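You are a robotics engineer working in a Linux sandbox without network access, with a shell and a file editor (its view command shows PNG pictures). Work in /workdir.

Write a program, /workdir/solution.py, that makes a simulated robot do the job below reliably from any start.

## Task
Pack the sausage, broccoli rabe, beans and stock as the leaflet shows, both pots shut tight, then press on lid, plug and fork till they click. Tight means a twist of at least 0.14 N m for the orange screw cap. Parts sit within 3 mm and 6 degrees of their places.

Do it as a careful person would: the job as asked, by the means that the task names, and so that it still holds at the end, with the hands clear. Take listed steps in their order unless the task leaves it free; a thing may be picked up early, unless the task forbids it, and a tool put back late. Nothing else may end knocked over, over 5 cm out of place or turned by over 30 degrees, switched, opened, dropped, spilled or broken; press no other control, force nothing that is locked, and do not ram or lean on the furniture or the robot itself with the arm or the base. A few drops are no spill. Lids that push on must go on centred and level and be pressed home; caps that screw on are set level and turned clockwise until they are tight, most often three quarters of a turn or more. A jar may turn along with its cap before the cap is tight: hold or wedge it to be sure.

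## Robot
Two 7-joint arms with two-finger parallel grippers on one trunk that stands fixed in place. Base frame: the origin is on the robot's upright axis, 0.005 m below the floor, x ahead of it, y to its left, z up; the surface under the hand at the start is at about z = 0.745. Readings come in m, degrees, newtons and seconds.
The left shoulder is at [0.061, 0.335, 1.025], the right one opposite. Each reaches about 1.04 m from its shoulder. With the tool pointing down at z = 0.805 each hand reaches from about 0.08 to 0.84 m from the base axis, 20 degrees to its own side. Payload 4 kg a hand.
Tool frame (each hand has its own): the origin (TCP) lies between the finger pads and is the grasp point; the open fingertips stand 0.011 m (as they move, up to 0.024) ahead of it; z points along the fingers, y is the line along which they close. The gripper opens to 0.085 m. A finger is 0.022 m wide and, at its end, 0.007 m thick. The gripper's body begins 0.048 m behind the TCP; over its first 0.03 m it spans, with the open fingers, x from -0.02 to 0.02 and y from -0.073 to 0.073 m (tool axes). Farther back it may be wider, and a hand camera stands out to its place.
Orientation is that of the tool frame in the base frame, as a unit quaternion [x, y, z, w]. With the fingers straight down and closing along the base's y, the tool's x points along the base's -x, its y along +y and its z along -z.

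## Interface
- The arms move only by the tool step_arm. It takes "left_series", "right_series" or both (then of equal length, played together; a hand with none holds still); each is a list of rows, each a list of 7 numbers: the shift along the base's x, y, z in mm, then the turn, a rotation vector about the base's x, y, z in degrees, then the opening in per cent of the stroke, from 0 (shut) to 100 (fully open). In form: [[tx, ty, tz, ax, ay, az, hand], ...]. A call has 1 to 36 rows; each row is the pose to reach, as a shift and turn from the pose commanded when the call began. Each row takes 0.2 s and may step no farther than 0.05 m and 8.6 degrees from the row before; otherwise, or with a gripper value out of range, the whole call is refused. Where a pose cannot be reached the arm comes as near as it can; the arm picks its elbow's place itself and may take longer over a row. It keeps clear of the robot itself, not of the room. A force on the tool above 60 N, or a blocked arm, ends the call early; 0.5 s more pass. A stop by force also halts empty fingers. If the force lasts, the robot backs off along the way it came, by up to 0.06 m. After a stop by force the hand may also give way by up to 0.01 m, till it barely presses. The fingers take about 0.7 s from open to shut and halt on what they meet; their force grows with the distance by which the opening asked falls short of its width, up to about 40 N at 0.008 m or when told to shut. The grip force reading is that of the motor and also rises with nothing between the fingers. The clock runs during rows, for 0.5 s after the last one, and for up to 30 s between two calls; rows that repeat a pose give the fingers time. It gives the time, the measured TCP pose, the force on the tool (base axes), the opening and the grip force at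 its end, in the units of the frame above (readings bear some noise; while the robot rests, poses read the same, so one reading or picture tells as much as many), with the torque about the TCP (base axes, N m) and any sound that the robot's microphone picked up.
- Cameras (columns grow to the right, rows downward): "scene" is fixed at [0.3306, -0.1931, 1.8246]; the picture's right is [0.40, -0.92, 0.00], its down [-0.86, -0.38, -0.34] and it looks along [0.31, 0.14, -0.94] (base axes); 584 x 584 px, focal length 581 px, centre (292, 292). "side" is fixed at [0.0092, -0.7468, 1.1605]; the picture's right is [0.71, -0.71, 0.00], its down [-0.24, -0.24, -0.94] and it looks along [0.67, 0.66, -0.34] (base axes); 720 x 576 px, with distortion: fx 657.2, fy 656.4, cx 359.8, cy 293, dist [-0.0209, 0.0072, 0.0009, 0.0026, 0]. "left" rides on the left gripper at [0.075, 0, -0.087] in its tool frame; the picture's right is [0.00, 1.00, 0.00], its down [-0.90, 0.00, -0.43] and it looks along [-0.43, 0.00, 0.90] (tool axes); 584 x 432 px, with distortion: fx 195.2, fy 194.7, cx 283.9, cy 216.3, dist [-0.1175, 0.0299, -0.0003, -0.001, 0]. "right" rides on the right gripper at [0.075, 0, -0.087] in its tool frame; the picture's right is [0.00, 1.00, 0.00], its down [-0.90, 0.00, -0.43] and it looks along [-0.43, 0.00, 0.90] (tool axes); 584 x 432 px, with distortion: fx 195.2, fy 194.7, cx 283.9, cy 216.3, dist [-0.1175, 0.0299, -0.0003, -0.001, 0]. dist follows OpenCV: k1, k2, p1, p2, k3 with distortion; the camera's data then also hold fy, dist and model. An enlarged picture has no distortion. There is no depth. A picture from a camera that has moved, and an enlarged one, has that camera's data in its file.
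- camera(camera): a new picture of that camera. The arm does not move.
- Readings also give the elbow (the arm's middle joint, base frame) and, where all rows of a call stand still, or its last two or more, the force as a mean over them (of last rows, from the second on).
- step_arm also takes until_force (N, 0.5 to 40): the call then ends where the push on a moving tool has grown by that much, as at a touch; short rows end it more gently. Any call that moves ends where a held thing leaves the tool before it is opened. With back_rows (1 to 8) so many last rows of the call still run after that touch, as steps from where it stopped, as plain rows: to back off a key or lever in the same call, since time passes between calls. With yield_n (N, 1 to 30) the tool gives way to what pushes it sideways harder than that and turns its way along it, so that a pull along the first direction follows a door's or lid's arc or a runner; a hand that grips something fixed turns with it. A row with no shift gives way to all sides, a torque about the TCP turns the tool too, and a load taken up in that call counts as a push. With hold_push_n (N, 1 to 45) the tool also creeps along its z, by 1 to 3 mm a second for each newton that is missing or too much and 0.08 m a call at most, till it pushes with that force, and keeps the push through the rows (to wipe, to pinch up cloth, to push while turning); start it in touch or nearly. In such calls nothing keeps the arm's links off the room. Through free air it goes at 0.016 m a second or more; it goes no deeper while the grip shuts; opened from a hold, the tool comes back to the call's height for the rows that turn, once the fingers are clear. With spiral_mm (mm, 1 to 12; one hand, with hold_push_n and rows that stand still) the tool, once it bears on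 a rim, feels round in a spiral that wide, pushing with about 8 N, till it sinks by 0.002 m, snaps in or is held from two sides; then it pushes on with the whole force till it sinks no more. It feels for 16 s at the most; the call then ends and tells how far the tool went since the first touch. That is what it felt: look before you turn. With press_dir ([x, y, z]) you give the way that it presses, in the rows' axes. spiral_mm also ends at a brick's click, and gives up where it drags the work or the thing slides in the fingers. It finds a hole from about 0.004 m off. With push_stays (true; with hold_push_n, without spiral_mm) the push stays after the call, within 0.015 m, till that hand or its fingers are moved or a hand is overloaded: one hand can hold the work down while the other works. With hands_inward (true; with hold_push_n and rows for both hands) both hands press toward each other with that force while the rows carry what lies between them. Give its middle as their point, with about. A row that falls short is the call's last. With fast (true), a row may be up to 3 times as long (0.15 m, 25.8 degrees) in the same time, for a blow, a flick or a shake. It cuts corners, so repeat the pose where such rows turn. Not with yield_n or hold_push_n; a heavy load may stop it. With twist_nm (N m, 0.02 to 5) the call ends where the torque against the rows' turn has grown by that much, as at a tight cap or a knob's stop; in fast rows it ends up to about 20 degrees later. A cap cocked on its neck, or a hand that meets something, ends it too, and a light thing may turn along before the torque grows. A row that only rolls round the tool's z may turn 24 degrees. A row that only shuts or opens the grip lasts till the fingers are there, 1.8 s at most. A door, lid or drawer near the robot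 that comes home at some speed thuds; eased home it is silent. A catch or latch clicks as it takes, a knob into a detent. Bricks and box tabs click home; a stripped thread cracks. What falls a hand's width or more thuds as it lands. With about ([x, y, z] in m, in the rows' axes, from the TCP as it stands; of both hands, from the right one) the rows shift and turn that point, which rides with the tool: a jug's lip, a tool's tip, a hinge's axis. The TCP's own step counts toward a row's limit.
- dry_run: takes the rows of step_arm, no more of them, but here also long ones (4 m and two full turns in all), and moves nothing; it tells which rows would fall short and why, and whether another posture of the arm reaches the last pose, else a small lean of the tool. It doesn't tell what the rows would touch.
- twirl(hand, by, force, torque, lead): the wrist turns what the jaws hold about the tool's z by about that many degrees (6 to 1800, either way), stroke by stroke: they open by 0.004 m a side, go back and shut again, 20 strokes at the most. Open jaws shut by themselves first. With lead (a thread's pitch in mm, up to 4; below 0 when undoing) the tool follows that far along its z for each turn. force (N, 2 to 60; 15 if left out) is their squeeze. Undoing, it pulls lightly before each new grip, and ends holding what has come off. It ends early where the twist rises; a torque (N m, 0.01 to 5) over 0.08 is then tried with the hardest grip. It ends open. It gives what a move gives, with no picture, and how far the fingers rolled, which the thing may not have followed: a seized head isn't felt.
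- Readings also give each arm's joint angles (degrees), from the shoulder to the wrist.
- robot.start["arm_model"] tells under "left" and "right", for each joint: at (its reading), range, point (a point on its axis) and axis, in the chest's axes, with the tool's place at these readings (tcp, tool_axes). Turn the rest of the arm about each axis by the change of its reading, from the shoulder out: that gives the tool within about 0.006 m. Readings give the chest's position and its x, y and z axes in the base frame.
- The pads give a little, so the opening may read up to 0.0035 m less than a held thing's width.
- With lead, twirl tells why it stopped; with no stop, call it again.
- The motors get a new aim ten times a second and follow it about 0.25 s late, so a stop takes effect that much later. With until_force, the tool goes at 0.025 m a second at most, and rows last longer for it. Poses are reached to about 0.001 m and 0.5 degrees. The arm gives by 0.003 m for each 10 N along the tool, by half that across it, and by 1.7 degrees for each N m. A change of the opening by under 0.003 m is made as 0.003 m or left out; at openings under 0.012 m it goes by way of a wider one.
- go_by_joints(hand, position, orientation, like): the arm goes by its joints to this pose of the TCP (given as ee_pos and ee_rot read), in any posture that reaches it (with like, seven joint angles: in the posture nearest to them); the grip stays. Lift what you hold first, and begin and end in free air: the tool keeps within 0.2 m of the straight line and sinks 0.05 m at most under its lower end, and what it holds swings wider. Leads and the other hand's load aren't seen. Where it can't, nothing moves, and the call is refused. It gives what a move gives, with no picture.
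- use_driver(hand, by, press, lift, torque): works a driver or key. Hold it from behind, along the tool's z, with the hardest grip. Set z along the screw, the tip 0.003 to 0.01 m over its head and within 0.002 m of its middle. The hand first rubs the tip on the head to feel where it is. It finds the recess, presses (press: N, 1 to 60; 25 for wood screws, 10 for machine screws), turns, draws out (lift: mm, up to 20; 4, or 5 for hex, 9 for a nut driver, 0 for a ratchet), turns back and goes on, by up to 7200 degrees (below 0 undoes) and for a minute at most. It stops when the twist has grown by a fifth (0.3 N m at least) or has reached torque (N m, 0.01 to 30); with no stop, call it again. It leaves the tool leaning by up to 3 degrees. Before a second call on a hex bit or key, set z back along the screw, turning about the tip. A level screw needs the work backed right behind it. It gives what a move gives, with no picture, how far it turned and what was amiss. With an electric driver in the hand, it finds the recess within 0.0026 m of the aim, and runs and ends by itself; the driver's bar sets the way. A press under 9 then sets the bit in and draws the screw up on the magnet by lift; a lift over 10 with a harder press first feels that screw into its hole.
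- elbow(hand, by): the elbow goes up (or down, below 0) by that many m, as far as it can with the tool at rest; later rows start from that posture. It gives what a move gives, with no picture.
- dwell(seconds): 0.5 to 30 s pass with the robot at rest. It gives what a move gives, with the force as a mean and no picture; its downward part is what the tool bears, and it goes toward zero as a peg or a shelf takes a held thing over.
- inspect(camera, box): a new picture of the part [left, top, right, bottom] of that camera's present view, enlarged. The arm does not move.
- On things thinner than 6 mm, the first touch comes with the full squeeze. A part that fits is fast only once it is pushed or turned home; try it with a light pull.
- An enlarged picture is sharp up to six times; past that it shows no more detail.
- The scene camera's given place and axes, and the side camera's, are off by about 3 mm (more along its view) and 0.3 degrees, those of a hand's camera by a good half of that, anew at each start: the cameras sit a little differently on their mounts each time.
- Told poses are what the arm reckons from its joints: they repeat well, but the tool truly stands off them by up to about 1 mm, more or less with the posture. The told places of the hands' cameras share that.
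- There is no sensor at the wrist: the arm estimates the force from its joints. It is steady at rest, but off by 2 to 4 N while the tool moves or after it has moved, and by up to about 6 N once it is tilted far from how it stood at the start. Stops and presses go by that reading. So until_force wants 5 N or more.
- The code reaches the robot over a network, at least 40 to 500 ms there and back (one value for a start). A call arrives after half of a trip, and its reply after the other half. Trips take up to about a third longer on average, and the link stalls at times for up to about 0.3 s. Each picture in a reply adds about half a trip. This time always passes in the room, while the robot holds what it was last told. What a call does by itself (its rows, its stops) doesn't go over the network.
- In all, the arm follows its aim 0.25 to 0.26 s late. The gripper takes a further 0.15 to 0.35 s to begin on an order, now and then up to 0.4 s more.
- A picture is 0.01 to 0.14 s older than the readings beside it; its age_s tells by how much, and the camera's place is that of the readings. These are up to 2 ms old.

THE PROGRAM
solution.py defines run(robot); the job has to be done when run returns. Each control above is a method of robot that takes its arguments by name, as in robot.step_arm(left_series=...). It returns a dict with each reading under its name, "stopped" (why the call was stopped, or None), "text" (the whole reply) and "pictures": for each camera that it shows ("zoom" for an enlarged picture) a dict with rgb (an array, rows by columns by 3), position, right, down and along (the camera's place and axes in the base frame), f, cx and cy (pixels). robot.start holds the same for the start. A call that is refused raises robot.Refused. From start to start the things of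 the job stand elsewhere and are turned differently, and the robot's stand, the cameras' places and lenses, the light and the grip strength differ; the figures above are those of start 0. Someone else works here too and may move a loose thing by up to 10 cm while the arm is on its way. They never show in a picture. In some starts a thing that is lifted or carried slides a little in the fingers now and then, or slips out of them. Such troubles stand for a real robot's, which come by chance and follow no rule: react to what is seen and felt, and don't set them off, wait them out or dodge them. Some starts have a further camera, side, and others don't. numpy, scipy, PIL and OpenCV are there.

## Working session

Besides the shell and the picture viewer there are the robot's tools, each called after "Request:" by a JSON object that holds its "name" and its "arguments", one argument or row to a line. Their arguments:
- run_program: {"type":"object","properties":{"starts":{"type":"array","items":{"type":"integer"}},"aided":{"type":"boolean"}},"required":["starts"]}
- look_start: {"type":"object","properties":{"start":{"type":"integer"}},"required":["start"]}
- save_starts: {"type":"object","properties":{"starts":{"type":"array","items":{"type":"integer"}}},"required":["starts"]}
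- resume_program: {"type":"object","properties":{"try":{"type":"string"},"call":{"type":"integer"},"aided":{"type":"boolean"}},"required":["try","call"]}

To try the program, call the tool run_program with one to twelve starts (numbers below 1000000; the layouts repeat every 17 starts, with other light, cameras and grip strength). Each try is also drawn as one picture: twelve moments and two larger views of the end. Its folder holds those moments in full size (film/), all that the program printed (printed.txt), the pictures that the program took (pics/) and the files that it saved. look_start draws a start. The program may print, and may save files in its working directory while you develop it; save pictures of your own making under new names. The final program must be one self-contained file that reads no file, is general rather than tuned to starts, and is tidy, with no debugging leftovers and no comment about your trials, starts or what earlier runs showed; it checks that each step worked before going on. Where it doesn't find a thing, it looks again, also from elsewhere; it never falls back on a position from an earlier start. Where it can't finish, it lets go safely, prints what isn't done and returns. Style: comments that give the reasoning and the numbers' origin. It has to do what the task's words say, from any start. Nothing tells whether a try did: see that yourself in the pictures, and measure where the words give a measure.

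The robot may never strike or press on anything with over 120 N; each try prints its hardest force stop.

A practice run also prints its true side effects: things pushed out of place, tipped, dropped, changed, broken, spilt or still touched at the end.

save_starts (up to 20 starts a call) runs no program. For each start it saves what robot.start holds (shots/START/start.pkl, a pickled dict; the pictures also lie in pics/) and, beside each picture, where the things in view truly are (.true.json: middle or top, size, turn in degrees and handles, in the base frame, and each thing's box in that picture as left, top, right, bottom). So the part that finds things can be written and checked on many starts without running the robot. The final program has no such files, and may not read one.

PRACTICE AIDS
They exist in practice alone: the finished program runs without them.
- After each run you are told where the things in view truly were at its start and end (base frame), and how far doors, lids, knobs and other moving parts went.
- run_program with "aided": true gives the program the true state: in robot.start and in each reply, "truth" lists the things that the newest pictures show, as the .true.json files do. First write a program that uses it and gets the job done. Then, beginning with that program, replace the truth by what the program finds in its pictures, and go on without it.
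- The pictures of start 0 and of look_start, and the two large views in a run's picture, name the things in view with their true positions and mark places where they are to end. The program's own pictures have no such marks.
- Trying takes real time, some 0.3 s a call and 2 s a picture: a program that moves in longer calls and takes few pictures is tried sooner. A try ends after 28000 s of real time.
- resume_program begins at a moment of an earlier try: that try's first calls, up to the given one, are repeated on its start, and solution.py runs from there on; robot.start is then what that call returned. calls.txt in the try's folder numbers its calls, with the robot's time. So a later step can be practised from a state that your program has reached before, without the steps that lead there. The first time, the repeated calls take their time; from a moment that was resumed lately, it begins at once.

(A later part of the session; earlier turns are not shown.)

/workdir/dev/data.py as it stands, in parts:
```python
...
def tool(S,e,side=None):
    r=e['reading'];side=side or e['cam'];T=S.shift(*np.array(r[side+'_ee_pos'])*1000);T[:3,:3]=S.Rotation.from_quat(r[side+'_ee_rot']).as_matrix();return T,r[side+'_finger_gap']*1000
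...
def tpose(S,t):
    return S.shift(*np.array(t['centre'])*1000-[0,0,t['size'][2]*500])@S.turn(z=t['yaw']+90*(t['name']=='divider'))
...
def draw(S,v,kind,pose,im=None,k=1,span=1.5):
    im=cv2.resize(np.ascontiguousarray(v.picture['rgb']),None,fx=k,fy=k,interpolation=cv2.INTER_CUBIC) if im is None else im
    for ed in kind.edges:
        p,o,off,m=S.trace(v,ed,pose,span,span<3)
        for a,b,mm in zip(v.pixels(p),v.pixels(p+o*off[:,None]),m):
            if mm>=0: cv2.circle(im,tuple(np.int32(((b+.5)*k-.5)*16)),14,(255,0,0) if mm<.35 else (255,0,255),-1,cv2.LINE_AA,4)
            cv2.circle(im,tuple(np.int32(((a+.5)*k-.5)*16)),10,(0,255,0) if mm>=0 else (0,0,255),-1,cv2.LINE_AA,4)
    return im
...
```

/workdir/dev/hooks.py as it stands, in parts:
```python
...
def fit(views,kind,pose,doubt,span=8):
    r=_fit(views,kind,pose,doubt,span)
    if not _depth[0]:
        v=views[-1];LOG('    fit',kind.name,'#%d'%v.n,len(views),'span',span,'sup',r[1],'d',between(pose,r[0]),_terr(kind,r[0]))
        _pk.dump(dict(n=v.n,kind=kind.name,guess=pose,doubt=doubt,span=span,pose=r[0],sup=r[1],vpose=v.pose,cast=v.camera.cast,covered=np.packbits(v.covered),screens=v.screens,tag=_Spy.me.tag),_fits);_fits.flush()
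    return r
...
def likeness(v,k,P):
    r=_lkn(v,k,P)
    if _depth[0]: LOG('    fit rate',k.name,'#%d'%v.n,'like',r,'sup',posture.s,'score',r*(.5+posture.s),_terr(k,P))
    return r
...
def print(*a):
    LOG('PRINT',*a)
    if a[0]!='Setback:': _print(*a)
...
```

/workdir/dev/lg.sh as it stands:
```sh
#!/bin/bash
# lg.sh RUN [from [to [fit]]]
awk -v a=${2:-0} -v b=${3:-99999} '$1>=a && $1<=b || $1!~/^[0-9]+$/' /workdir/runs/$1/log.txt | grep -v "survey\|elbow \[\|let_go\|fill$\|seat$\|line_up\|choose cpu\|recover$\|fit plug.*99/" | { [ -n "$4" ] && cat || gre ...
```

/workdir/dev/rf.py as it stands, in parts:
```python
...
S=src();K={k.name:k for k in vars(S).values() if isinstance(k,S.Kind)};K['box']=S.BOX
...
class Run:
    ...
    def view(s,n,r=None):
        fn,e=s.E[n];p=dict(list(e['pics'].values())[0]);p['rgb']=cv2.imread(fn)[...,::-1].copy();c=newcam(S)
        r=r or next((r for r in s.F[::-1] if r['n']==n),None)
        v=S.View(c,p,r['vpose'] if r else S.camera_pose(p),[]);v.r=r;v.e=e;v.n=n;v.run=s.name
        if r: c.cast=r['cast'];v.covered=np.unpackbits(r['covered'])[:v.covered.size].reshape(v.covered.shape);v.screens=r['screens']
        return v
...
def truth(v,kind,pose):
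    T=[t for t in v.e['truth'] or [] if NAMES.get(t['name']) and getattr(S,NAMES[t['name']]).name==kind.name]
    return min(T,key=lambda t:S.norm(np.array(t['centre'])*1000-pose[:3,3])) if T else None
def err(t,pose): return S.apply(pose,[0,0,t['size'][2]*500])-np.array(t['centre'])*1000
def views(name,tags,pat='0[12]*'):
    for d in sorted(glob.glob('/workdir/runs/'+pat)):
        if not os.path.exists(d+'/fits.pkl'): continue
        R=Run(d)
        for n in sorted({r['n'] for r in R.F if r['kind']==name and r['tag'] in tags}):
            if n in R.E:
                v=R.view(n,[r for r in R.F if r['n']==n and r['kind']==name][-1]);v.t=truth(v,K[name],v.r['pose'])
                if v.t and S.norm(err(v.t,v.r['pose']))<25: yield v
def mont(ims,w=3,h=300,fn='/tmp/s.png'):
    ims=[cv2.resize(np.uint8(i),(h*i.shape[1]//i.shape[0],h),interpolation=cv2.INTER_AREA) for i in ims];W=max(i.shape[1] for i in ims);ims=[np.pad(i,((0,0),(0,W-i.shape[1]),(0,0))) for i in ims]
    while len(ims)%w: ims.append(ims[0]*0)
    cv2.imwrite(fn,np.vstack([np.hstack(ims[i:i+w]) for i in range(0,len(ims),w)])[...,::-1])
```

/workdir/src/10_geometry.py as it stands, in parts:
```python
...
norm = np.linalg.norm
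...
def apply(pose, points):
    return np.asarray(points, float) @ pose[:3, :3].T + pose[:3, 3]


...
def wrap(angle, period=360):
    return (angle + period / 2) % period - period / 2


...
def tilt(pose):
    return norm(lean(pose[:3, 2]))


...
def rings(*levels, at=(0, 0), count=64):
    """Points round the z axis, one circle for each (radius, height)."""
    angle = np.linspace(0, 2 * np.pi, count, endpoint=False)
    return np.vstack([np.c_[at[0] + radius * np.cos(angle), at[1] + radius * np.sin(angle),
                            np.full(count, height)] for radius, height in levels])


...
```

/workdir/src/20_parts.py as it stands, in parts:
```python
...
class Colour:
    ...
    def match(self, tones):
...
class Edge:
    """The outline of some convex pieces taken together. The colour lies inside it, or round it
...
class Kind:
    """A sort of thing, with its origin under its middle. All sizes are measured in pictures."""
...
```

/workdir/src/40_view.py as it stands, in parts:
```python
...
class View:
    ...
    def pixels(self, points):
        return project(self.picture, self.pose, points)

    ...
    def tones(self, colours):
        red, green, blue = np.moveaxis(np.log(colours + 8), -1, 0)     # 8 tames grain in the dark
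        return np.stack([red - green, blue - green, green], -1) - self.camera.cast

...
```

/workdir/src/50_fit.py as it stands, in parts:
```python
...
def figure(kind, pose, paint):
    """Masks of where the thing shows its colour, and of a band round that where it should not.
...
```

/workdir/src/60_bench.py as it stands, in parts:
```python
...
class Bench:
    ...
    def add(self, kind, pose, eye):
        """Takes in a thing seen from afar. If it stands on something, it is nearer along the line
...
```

```bash
cd /workdir; python dev/sum.py 023
```

```text
1 (L1) div/l5=0.2 div/l5=0.2 sau/l13=0.6 sau/r15 > sau/l7=0.1 sau/r27=0.5 bro/r7 (342 left the)=0.2 bro/r9 > bro/l2=0.2 bro/r22 > bro/l11 (523 left the) (524 left the) (526 left the) [526 left arm was stopped: stopped in row 8 (left hand): held thi] bro/l11=0.5 sto/r4=0.3 bea/l7=0.3 ora/l4=0.3 T gre/r7=0.4 [793 fingertips can't get on top of green lid]+ [802 Not done: green lid, box lid, plug, fork] [802 JUDGE 16 sausa[2.0, -0.8, -0.5] y-1 t0 sausa[0.5, 2.2, 0.5] y0 t14 box plu for]
2 (L2) div/l1 (109 left the) [109 left arm was stopped: stopped in row 5 (left hand): held thi] div/l1=0.1 div/l1=1.0 div/l1=0.3 sau/l5=0.3 sau/l7=0.0 sau/r15=0.3 bro/l0=0.3 bro/r1=0.2 bro/l3=0.2 sto/l0 (523 left the) [523 left arm was stopped: stopped in row 6 (left hand): held thi] sto/l0 [548 stock pot is not where it was seen] sto/l0 [571 stock pot is not where it was seen] bea/l1=0.2 SWEEP sto/r0 [653 stock pot is not where it was seen] SWEEP sto/l0 [679 stock pot is not where it was seen] SWEEP sto/l0 [705 stock pot is not where it was seen] SWEEP sto/l0 [732 stock pot is not where it was seen] SWEEP sto/l0 [758 stock pot is not where it was seen] SWEEP sto/l0 [784 stock pot is not where it was seen] [795 Not done: stock pot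, green lid, orange cap, box lid, plug, f] [795 JUDGE 16 sausa[0.5, 2.1, 0.5] y0 t0 sto gre ora box plu for]
3 (L3) div/r1=0.2 div/l2=0.2 sau/r5 [177 sausage is not where it was seen] sau/r5=0.2 sau/r6=0.1 sau/r10=0.4 bro/r1 (306 left the) [306 right arm was stopped: stopped in row 11 (right hand): held ] bro/l13 (339 left the) [364 box is not where it was seen] > bro/r1=0.4 bro/r1=0.6 bro/r3=0.1 sto/r0 [558 stock pot does not go into its place] > (567 left the) sto/r0 [658 stock pot does not go into its place] > sto/r0=0.1 bea/r1=0.1 ora/r1=0.1 T gre/r1=0.4 p* box/l3*=0.1 plu/l1 [1034 plug does not go into its place] > plu/l1 [1165 plug does not go into its place] > plu/l1 [1296 plug does not go into its place] > (1298 left the) [1298 left arm was stopped: stopped in row 5 (left hand): held thi] plu/l2 [1421 plug does not go into its place] > plu/l2 [1555 plug does not go into its place] > plu/l2 [1689 plug does not go into its place] > [1707 Not done: plug, fork] [1707 JUDGE 16 plu for]
4 (L4) div/l3=0.2 div/l3=0.2 SLIDE sau/l6=0.1 sau/l6=0.1 sau/l21 [268 something is in way of fingers at sausage] sau/l22 [300 something is in way of fingers at sausage] sau/l21 [331 something is in way of fingers at sausage] sau/l21 [360 something is in way of fingers at sausage] sau/l21 [392 something is in way of fingers at sausage] sau/l22 [420 something is in way of fingers at sausage] sau/l22 [451 something is in way of fingers at sausage] sau/l21 [482 something is in way of fingers at sausage] sau/l21 [512 something is in way of fingers at sausage] sau/l21 [542 something is in way of fingers at sausage] sau/l22 [571 something is in way of fingers at sausage] [582 Not done: sausage, broccoli rabe, broccoli rabe, broccoli ra] [582 JUDGE 16 bro bro sau bro bea sto gre ora box plu for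]
5 (L5) div/l3=0.2 div/l5=0.3 sau/l12=0.1 sau/r13=0.2 sau/r24=0.2 bro/l2=0.3 bro/r7=0.5 bro/l10=0.5 sto/r2=0.3 bea/l6=0.3 ora/r3 [643 orange cap is not where it was seen] ora/r3 [662 orange cap is not where it was seen] gre/l6*=0.4 SWEEP ora/r3=0.3 T box/l4*=0.1 plu/l2 [1051 plug does not go into its place] > plu/l2 [1217 plug does not go into its place] > plu/l2 [1254 plug has been moved] plu/l18 > plu/l6 [1469 plug does not go into its place] > plu/l2 [1643 plug does not go into its place] > plu/l2 [1815 plug does not go into its place] > plu/l2 [1988 plug does not go into its place] > [2013 Not done: plug, fork] [2013 JUDGE 16 brocc[1.1, -1.9, -0.0] y0 t0 plu for]
7 (L7) div/l2=0.5 div/l2=0.6 sau/l7=0.5 sau/r9=0.1 sau/r14=0.2 bro/r2=0.4 bro/l3=0.1 bro/r10 (359 left the) [359 right arm was stopped: stopped in row 6 (right hand): held t] bro/r10=0.2 sto/r1=0.2 bea/r2=0.3 ora/r2=0.1 T gre/r2=0.1 p* box/l2=0.1 p p* plu/l2 [787 plug does not go into its place] > plu/l2 [929 plug does not go into its place] > plu/l2 [1078 plug does not go into its place] > plu/l2 [1221 plug does not go into its place] > plu/l2 [1363 plug does not go into its place] > plu/l2 [1506 plug does not go into its place] > (1509 left the) [1509 left arm was stopped: stopped in row 5 (left hand): held thi] [1518 Not done: plug, fork] [1518 JUDGE 16 plu for]
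```

```bash
cd /workdir && dev/lg.sh 023_start7 660 720 fit | grep -v "fit plug.*span \(8\|16\)" | head -40; cd dev; python - <<'P'
from rf import *
R=Run('023_start7');r=[r for r in R.F if r['kind']=='plug' and r['tag']=='measure_load'][:2];ims=[]
for x in r:
    v=R.view(x['n']);ims.append(draw(S,v,S.PLUG,x['pose']))
v=R.view(r[0]['n']+1);im=draw(S,v,S.LID,v.r['pose'])
for q in v.pixels(S.apply(v.r['pose'],S.rings((8.8,12.7),at=S.VENT))): cv2.circle(im,tuple(np.int32(q)),1,(255,255,0))
ims.append(im);mont(ims,3,330)
P
```

```text
 662 lower -> False [0.1 0 12.2 0 0.2 0.1] F [-0.7 -0.8 0.2] gap 0
 662 touch -> 0.24
 662 press 44 847.3
 665 #396 step_arm ['heard: snap']
 668 lower -> False [-0.2 -0.1 11.2 0 0.2 0.1] F [-1.0 -0.6 2.2] gap 0
 668 touch -> -0.76
 672 pick ===== plug left cost 1.64 [-42.5 466.9 774.9 0 0 -3.1] [-15.6 679.9 831.3 0 0 -5.4]
 677 fit plug #403 1 span 4 sup 0.98 d [-0.3 0.3 -0.5 0 0 1.0] err [0 -0.5 0.4] tilt 0/0
 682 lower -> True [-0.4 0.1 0.1 0.5 -0.1 -0.2] F [-0.4 0 0.7] gap 40.0
 682 fit plug #407 1 span 4 sup 1.0 d [-0.1 0.3 -0.4 0 0 0] err [0 -0.2 -0.1] tilt 0/0
 682 fit plug #407 2 span 4 sup 0.98 d [0 0.2 -0.2 0 0 -0.1] err [0 -0.4 0.1] tilt 0/0
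 684 lower -> True [-0.3 -0.1 0.5 0.5 -0.1 -0.1] F [-0.8 -3.4 0.7] gap 40.0
 687 pick -> gap 13.6 F 29.6 cost 1.82 [-42.7 468.0 774.1 0 0 -0.7] drop 0
 691 fit plug #412 1 span 4 sup 0.46 d [0.4 -0.1 -0.3 0.3 0.8 0] err [0.4 -0.5 0.2] tilt 1/0
 691 fit box lid #413 1 span 4 sup 0.89 d [0.2 -0.4 -0.1 0 0 0.1] err [-0.2 -0.7 -0.1] tilt 0/0
 691 fit box lid #413 1 span 16 sup 0.91 d [0.2 -0.4 -0.1 0 0 0.1] err [-0.2 -0.7 -0.1] tilt 0/0
 695 lower -> False [-0.6 0.4 12.8 0.3 0 0] F [-0.2 -2.2 0.7] gap 13.6
 695 push 20 834.9
 699 push -> 834.9 [-0.5 -1.4 0.5]
 700 fit plug #419 1 span 4 sup 1.0 d [0 0 0 0 0.1 0] err [5.2 -2.8 6.6] tilt 0/1
 702 lower -> False [0.4 -0.1 12.4 -0.1 -0.1 0.1] F [-1.4 -0.4 1.4] gap 13.6
 702 push 20 834.5
 705 push -> 834.5 [-0.1 -2.8 1.0]
 706 fit plug #425 1 span 4 sup 0.97 d [-0.1 0 0 0.1 0.3 0] err [4.6 -2.5 6.1] tilt 1/1
 709 lower -> False [0.3 -0.1 12.7 -0.1 0.2 0.1] F [0.2 -2.3 0.8] gap 13.6
 709 push 20 834.8
 712 push -> 834.6 [-1.1 -0.4 3.2]
 716 lower -> False [-0.4 0.2 12.6 0.1 0.1 0] F [1.9 -1.0 0.5] gap 13.6
 716 push 20 834.7
 719 push -> 834.5 [0.1 -1.5 3.7]
```

View /tmp/s.png

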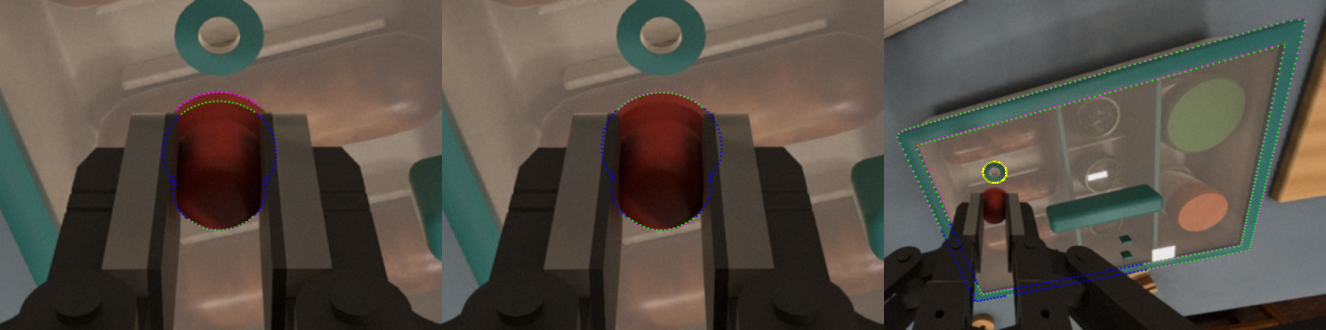

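```bash
cd /workdir/dev; export OMP_NUM_THREADS=1; cat > loads.py <<'P'
from rf import *
for d in sorted(glob.glob('/workdir/runs/'+sys.argv[1]+'*')):
    R=Run(d);seen=set();last=None
    for r in R.F:
        if r['tag']=='pick': last=None
        if r['tag']=='measure_load' and r['n'] not in seen and r['n'] in R.E and last is None:
            seen.add(r['n']);last=1;e=R.E[r['n']][1];v=types.SimpleNamespace(e=e);t=truth(v,K[r['kind']],r['guess'])
            if not t: continue
            T,g=tool(S,e,e['args']['camera']);f=[x for x in R.F if x['n']==r['n']];a=-T[:3,:3].T@err(t,r['guess']);b=-T[:3,:3].T@err(t,f[-1]['pose'])
            if 2.5<S.norm(a)<20 or S.norm(a)<20 and (S.norm(b)>2.5 or f[0]['sup']<.7): print(R.name[1:],r['n'],r['kind'][:5],'true-guess',a,'true-fit',b,'tilt %d/%d/%d'%(S.tilt(r['guess']),S.tilt(f[-1]['pose']),t['tilt']),[round(float(x['sup']),2) for x in f])
P
python loads.py 02[23] | grep -v plug
cat > /tmp/t.py <<'P'
import sys;sys.path.insert(0,'/workdir/dev')
from rf import *
V=[v for v in views('plug',('measure','pick','measure_load'),'02[23]*') if v.t['tilt']<5]
L=[v for v in V if v.r['tag']=='measure_load'][::5];V=[v for v in V if v.r['tag']!='measure_load'][::2]
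for sort in('body','tangle'):
  for z0,R in((6,8.9),(3.5,8.9),(4.5,8.9)):
    k=S.Kind('plug',[S.Edge(S.RED,[S.rings((R,z0),(R,7.5)),S.rings((6.9,8),(6.9,17.1),(5,20))],sort)],[],rough=.2)
    for nm,W in(('table',V),('held',L)):
        o=[]
        for v in W:
            P,s=S.fit([v],k,tpose(S,v.t),(12,12,15,.05,.05,1),4);Q,s2=S.fit([v],k,tpose(S,v.t),(3,3,.3,.05,.05,1),4);T,g=tool(S,v.e,v.e['args']['camera']);o.append([err(v.t,P)[2],s*100,(T[:3,:3].T@err(v.t,Q))[0],s2*100])
        print(sort,z0,nm,len(W),np.mean(o,0),np.std(o,0))
P
python /tmp/t.py
```

```text
22_start0 145 sausa true-guess [-2.7 -0.3  0.9] true-fit [-2.2 -0.3  1. ] tilt 6/7/6 [0.97]
22_start0 202 sausa true-guess [-2.2 -0.4  1.4] true-fit [-1.9 -0.4  1.2] tilt 7/7/7 [0.94]
22_start0 392 brocc true-guess [ 0.7  0.5 -3.2] true-fit [ 0.9  0.5 -3.2] tilt 0/0/6 [0.88]
22_start0 472 brocc true-guess [ 0.2  1.2 -2.4] true-fit [ 0.1  1.  -2.4] tilt 0/0/15 [1.0]
22_start1 60 divid true-guess [1.  0.5 2.4] true-fit [1.2 0.6 2.7] tilt 0/0/7 [1.0]
22_start2 56 divid true-guess [-0.4 -0.7 -4.6] true-fit [-0.4 -0.7 -3.9] tilt 0/0/2 [1.0]
22_start7 81 divid true-guess [ 0.  -0.3 -5. ] true-fit [ 0.1 -0.3 -4.7] tilt 0/0/1 [1.0]
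22_start7 148 sausa true-guess [1.  0.1 2.4] true-fit [1.  0.1 2.1] tilt 0/1/90 [0.67]
22_start7 271 stock true-guess [-0.2 -0.8  1.2] true-fit [-2.  -0.7  2. ] tilt 0/3/0 [0.59]
23_start2 186 sausa true-guess [-1.6  0.5  4. ] true-fit [-1.2  0.9  2.3] tilt 6/6/5 [0.8]
23_start3 135 sausa true-guess [-0.3 -0.   3.3] true-fit [-0.5  0.1  1.3] tilt 0/0/0 [0.96]
23_start3 158 sausa true-guess [-0.6  0.   3.1] true-fit [-0.7  0.5  2.7] tilt 6/7/8 [0.94]
23_start3 201 brocc true-guess [-0.3 -0.7 -0.3] true-fit [-0.2 -0.7 -0.7] tilt 7/7/8 [0.57]
23_start3 257 brocc true-guess [ 1.2  0.4 -3. ] true-fit [ 1.8  0.4 -2.4] tilt 0/0/20 [0.93]
23_start3 297 stock true-guess [ 0.  -0.1  1.7] true-fit [-2.2 -0.3  0.8] tilt 0/11/0 [0.54, 0.63]
23_start3 367 stock true-guess [ 0.3 -0.2  1. ] true-fit [-2.2 -0.5  2.5] tilt 0/11/1 [0.5, 0.7]
23_start3 437 stock true-guess [-0.5  0.1 -0. ] true-fit [-2.4  0.2  1.5] tilt 0/4/0 [0.62]
23_start3 560 box l true-guess [-1.1  0.1  4.6] true-fit [-0.8  0.2 -0.4] tilt 0/0/0 [0.42, 0.72]
23_start5 260 stock true-guess [-0.   0.3  1. ] true-fit [-1.9  0.3  1.7] tilt 0/3/0 [0.72]
23_start5 328 green true-guess [-0.6  0.1  1.6] true-fit [-0.8  0.1  1.4] tilt 0/0/0 [0.66]
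23_start7 57 divid true-guess [-0.5 -0.9  5.3] true-fit [-0.3 -0.9  4.7] tilt 0/0/0 [1.0]
body 6 table 20 [ 3.1 97.7  0.4 97. ] [1.9 2.3 0.6 2.3]
body 6 held 15 [ 7.1 99.3  1.5 54.6] [0.7 1.1 0.6 1.8]
body 3.5 table 20 [-0.7 97.8  0.4 93. ] [2.3 1.4 0.4 6.1]
body 3.5 held 15 [ 1.5 99.7  0.1 99.7] [0.8 0.8 0.6 0.8]
body 4.5 table 20 [ 0.8 98.1  0.5 96.8] [2.2 1.5 0.5 3.2]
body 4.5 held 15 [ 3.7 99.3  0.6 86.4] [ 0.7  1.1  0.6 16.2]
tangle 6 table 20 [ 3.6 92.9  1.3 87.5] [1.1 6.2 0.5 9.3]
tangle 6 held 15 [ 6.3 99.3  1.5 58. ] [0.6 1.1 0.6 4.7]
tangle 3.5 table 20 [ 0.6 99.2  0.4 99.1] [0.4 0.9 0.4 0.9]
tangle 3.5 held 15 [ 0.7 99.4  0.1 99.4] [0.6 1.1 0.6 1.1]
tangle 4.5 table 20 [ 2.  99.4  0.8 94.4] [0.5 0.9 0.4 5.8]
tangle 4.5 held 15 [ 2.9 99.4  0.6 96.9] [0.6 1.1 0.6 4.4]
```

```bash
cd /workdir && dev/lg.sh 023_start5 625 645 fit | grep -v rate | head -8; dev/lg.sh 023_start5 740 800 fit | grep "fit orange" | head -4;  dev/lg.sh 023_start2 515 550 fit | head -24; dev/lg.sh 023_start3 165 178 fit | head -5
```

```text
 643 fit orange cap #300 1 span 8 sup 0.94 d [-2.2 -1.4 0.1 0 0.1 0.6] err [1.3 0.9 1.0] tilt 0/0
 643 PRINT Setback: the orange cap is not where it was seen
 748 fit orange cap #350 1 span 8 sup 0.94 d [-0.2 1.1 0 0.2 0.2 0.3] err [1.4 0.7 0.9] tilt 0/0
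 748 fit orange cap #350 1 span 4 sup 0.94 d [0 0 0 0 0 0.2] err [1.4 0.7 1.0] tilt 0/0
 754 fit orange cap #354 1 span 4 sup 0.97 d [-0.2 0.1 -0.1 0 0 -0.4] err [1.1 0.8 0.8] tilt 0/0
 754 fit orange cap #354 2 span 4 sup 0.95 d [-0.1 0.1 0 0 0 -0.5] err [1.3 0.8 0.9] tilt 0/0
 516 lower -> True [0.2 -0.3 -0.4 0.2 0.2 0.1] F [1.0 -0.9 -0.9] gap 61.6
 516 fit stock pot #276 1 span 4 sup 0.85 d [0.1 0 0.4 0 0 -0.4] err [0.7 -0.9 0.3] tilt 0/0
 516 fit stock pot #276 2 span 4 sup 0.92 d [0.1 0 0.3 0 0 0.2] err [0.6 -0.9 0.1] tilt 0/0
 518 lower -> True [0.2 0 0.3 0 0.1 0] F [0.2 0 -0.4] gap 61.6
 521 pick -> gap 34.8 F 19.9 cost 0.25 [-42.0 482.5 797.5 0 0 -4.5] drop 0
 523 #280 step_arm ['stopped in row 6 (left hand): the held thing left the tool']
 523 PRINT Setback: the left arm was stopped: stopped in row 6 (left hand): the held thing left the tool; the commanded pose is now the meas
 524 fit stock pot #282 1 span 4 sup 0 d [0 0 0 0 0 0] err [36.0 47.1 70.3] tilt 0/92
 524 fit stock pot #282 1 span 16 sup 0.07 d [-0.4 0.5 1.2 -1.3 -1.3 0] err [35.1 48.1 71.5] tilt 2/92
 534 fit rate box #286 like 0.66 sup 0.54 score 0.68 
 534 fit rate box #286 like 0.47 sup 0.23 score 0.34 
 534 fit rate box #286 like 0.49 sup 0.25 score 0.37 
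 534 fit rate box #286 like 0.2 sup 0.1 score 0.12 
 534 fit rate orange cap #287 like 0.63 sup 0.81 score 0.83 err [-8.6 0.6 -0.1] tilt 0/0
 534 fit rate stock pot #288 like 0.7 sup 0.24 score 0.52 err [-6.9 5.4 2.6] tilt 0/92
 534 fit rate stock pot #289 like 0 sup 0.09 score 0 err [-73.7 293.1 2.6] tilt 0/92
 534 pick ===== stock pot left cost 0.13 [-47.1 492.3 797.9 0 0 2.3] [-32.6 544.3 801.8 0 0 -5.2]
 548 fit stock pot #294 1 span 8 sup 0.28 d [6.2 0 -9.0 1.0 0.5 0] err [-0.5 5.0 -6.5] tilt 1/92
 548 fit stock pot #294 1 span 16 sup 0.29 d [12.5 2.2 4.2 -1.7 6.3 -1.5] err [8.0 8.1 6.6] tilt 6/92
 548 fit stock pot #295 1 span 16 sup 0.47 d [-10.0 -10.0 4.9 -24.2 23.4 -5.2] err [3.9 3.7 3.8] tilt 34/92
 548 fit stock pot #295 1 span 16 sup 0.39 d [-12.0 -1.2 -19.4 -20.2 18.2 0.8] err [5.5 4.3 5.7] tilt 27/92
 548 fit stock pot #295 1 span 16 sup 0.27 d [-1.6 3.3 -22.8 -17.5 0.9 7.9] err [14.7 0.5 28.8] tilt 17/92
 548 fit stock pot #295 1 span 16 sup 0.46 d [-6.3 -7.5 -8.7 -15.9 9.0 20.7] err [3.5 2.3 6.0] tilt 39/92
 548 fit stock pot #295 1 span 16 sup 0.51 d [-8.9 -0.9 -8.2 -8.8 8.9 -9.7] err [4.1 1.8 6.9] tilt 37/92
 177 fit sausage #95 1 span 8 sup 0.05 d [0 -0.2 0.1 0 0 1.1] err [0.8 83.0 0.4] yaw 11 tilt 0/0
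 177 fit sausage #95 1 span 16 sup 0.05 d [0 -0.2 0.1 0 0 1.1] err [0.8 83.0 0.4] yaw 11 tilt 0/0
 177 PRINT Setback: the sausage is not where it was seen
```

```bash
cd /workdir/dev; export OMP_NUM_THREADS=1; python - <<'P'
from rf import *
ims=[]
R=Run('023_start5');v=R.view(300);ims+=[draw(S,v,S.CAP,v.r['pose'])];m=S.figure(S.CAP,v.r['pose'],v.paint)[0];t=v.tones(v.rgb[m]);print(np.degrees(np.arctan2(*np.median(t,0)[1::-1]))%360,np.percentile(np.hypot(t[:,0],t[:,1]),[10,50,90])*100,np.median(t[:,2]),S.likeness(v,S.CAP,v.r['pose']))
R=Run('023_start2');ims+=[R.view(288).picture['rgb'],R.view(295).picture['rgb']]
R=Run('023_start3');v=R.view(297);ims+=[draw(S,v,S.STOCK,v.r['guess'])]
for v in list(views('stock pot',('measure','check'),'023_start3'))[:1]+list(views('stock pot',('check',),'023_start3'))[:1]: ims+=[draw(S,v,S.STOCK,v.r['pose'])]
mont(ims,3,330)
P
```

```text
320.70012671167154 [65.2 70.7 88.1] -0.24311184883117676 0.19946393
```

View /tmp/s.png

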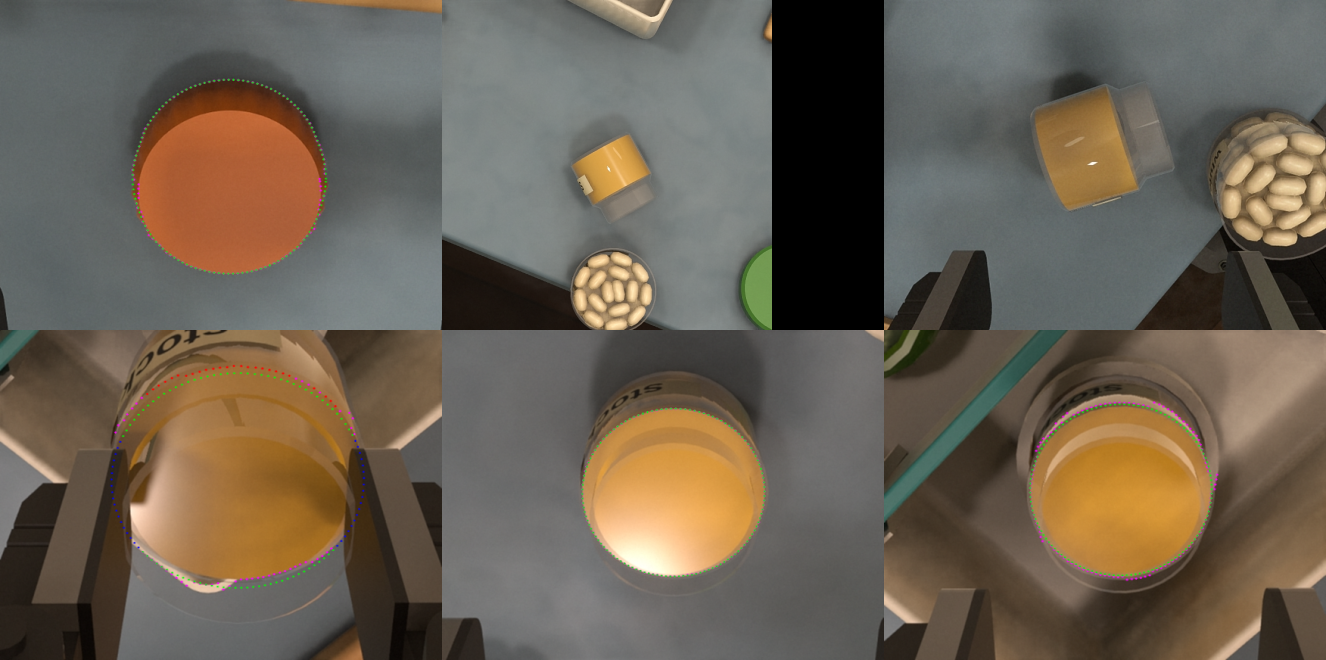

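```bash
cd /workdir/dev; export OMP_NUM_THREADS=1; cat > hues.py <<'P'
from rf import *
import collections
D=collections.defaultdict(list);seen=set()
for d in sorted(glob.glob('/workdir/runs/0[2-9]*'))[::-1]:
    if not os.path.exists(d+'/fits.pkl'): continue
    R=Run(d)
    for r in R.F:
        if r['n'] not in R.E or r['sup']<.8 or r['kind'] not in K or r['kind']=='box': continue
        key=(d.split('start')[1],R.E[r['n']][1]['args']['camera'],r['kind'],r['tag'])
        if key in seen: continue
        seen.add(key);v=R.view(r['n'],r);k=K[r['kind']];m=S.figure(k,r['pose'],v.paint)[0]&(v.covered==0)
        if m.sum()<50: continue
        t=v.tones(v.rgb[m]);md=np.median(t,0);D[k.name].append((np.degrees(np.arctan2(md[1],md[0]))%360,100*np.hypot(*md[:2]),100*md[2],100*k.edges[0].colour.match(t).mean(),100*S.likeness(v,k,r['pose']),key))
for n,o in D.items():
    a=np.array([x[:5] for x in o]);c=K[n].edges[0].colour;a[:,0]=S.wrap(a[:,0]-c.hue)+c.hue
    print(n,len(o),c.hue,c.strength,*[nm+str(np.int32(np.percentile(a[:,i],[0,50,100]))) for i,nm in enumerate(('h','s','l','match','like'))],min(o,key=lambda x:x[4])[5][::3])
P
python hues.py; cd ..; dev/lg.sh 023_start1 500 527 | tail -12; dev/lg.sh 023_start3 300 385 | cut -c1-130; dev/lg.sh 023_start4 245 269 fit
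```

```text
divider 37 188 (0.22, 1.3) h[174 182 185] s[30 46 57] l[-52 -13  13] match[54 87 96] like[53 86 94] ('2', 'measure_load')
sausage 54 322 (0.32, 0.85) h[311 315 320] s[44 58 64] l[-100  -69  -33] match[45 72 82] like[45 64 82] ('1', 'measure_load')
broccoli rabe 49 257 (0.19, 2.0) h[238 254 260] s[48 59 75] l[-136  -74  -42] match[43 91 97] like[41 88 97] ('1', 'check')
stock pot 12 285 (0.3, 1.6) h[284 293 306] s[ 23  60 111] l[-24   5  43] match[30 70 88] like[28 63 85] ('3', 'pick')
bean pot 13 296 (0.15, 0.45) h[278 297 299] s[17 25 31] l[-37 -13  19] match[57 73 95] like[56 73 93] ('7', 'measure_load')
orange cap 17 307 (0.6, 1.7) h[298 312 321] s[ 70  84 121] l[-83 -31  -3] match[19 75 92] like[19 74 91] ('5', 'measure')
green lid 16 234 (0.3, 1.3) h[235 238 242] s[52 73 87] l[-49 -19  10] match[60 94 98] like[60 93 98] ('3', 'measure_load')
box lid 13 188 (0.22, 1.3) h[180 181 182] s[57 59 72] l[-16  -1  12] match[94 99 99] like[88 95 96] ('5', 'measure_box')
plug 13 352 (0.45, 1.6) h[348 350 353] s[ 91 100 107] l[-144 -102  -75] match[95 97 98] like[90 95 96] ('7', 'pick')
fork 2 146 (-0.06, 0.06) h[ 62 101 141] s[0 0 0] l[-44 -37 -30] match[82 83 84] like[82 83 84] ('7', 'survey')
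 519 lower -> True [-0.4 -0.6 -0.2 0.3 0 0.2] F [-0.9 0.9 -0.3] gap 61.2
 521 lower -> True [0.1 -0.7 -0.4 0.3 0 0.1] F [-0.3 0.5 -0.3] gap 61.2
 523 #278 step_arm ['stopped in row 3 (left hand): the held thing left the tool']
 524 #279 step_arm ['stopped in row 1 (left hand): the held thing left the tool']
 524 pick -> gap 36.8 F 4.1 cost 10.88 [-30.2 471.4 769.5 0.3 -9.9 0.3] drop 2.7
 526 #280 step_arm ['stopped in row 8 (left hand): the held thing left the tool']
 526 PRINT Setback: the left arm was stopped: stopped in row 8 (left hand): the held thing left the tool; the commanded pose is now the meas
 300 lower -> True [-0.2 -0.1 -0.4 0.1 0 -0.1] F [0.9 0.6 0.5] gap 62.4
 301 lower -> True [0.2 -0.1 -0.4 0.1 0 -0.1] F [1.4 0.2 -1.3] gap 62.4
 304 pick -> gap 37.5 F 6.3 cost 0.69 [5.2 427.2 794.5 0 0 -4.8] drop 0
 306 #177 step_arm ['stopped in row 11 (right hand): the held thing left the tool']
 306 PRINT Setback: the right arm was stopped: stopped in row 11 (right hand): the held thing left the tool; the commanded pose is
 315 pick ===== broccoli rabe left cost 13.08 [-49.9 710.6 798.2 2.6 -29.9 4.9] [24.4 828.2 792.6 11.2 -28.8 37.0]
 336 lower -> True [-0.1 -0.3 -0.2 -0.2 -0.4 -0.4] F [-0.6 -1.0 1.5] gap 61.6
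 337 lower -> True [0.1 -0.1 0.1 -0.2 -0.4 -0.5] F [-0.8 -0.9 1.7] gap 61.6
 339 #193 step_arm ['stopped in row 3 (left hand): the held thing left the tool']
 345 pick -> gap 36.1 F 5.5 cost 13.15 [-50.0 710.4 796.9 3.3 -30.3 5.8] drop 2.7
 364 PRINT Setback: the box is not where it was seen
 366 set_down
 380 lower -> True [-0.3 -0.3 0.6 -0.1 0 -0.4] F [0.4 -1.8 1.3] gap 35.3
 246 lower -> True [0.2 0 -0.3 0.2 0.2 -0.2] F [-1.5 -0.1 0.8] gap 24.0
 251 fit box #137 1 span 4 sup 0.94 d [0.2 -0.2 0.2 0 0 0] 
 251 fit sausage #138 1 span 8 sup 0.96 d [0.2 0.3 0.2 0 0 0] err [0.2 -0.1 0.5] tilt 0/0
 251 check -> 0.1 [0.2 -0.3 0.2 0 0 0]
 251 pick ===== sausage left cost 21.38 [-12.3 742.1 772.5 -12.0 -7.3 31.3] [-3.3 715.4 784.0 0 0 106.9]
 261 fit sausage #141 1 span 8 sup 0.98 d [0.5 0.1 0.9 0.8 -2.4 0.5] err [0.2 -0.1 1.2] yaw 1 tilt 3/90
 261 fit sausage #141 1 span 4 sup 1.0 d [0 -0.1 -0.3 0 0 -0.3] err [0.4 -0.2 0.1] tilt 0/90
 268 lower -> False [1.4 -0.6 11.9 0.5 0 -0.2] F [-0.1 0.3 0.7] gap 48.4
 268 PRINT Setback: something is in the way of the fingers at the sausage
```

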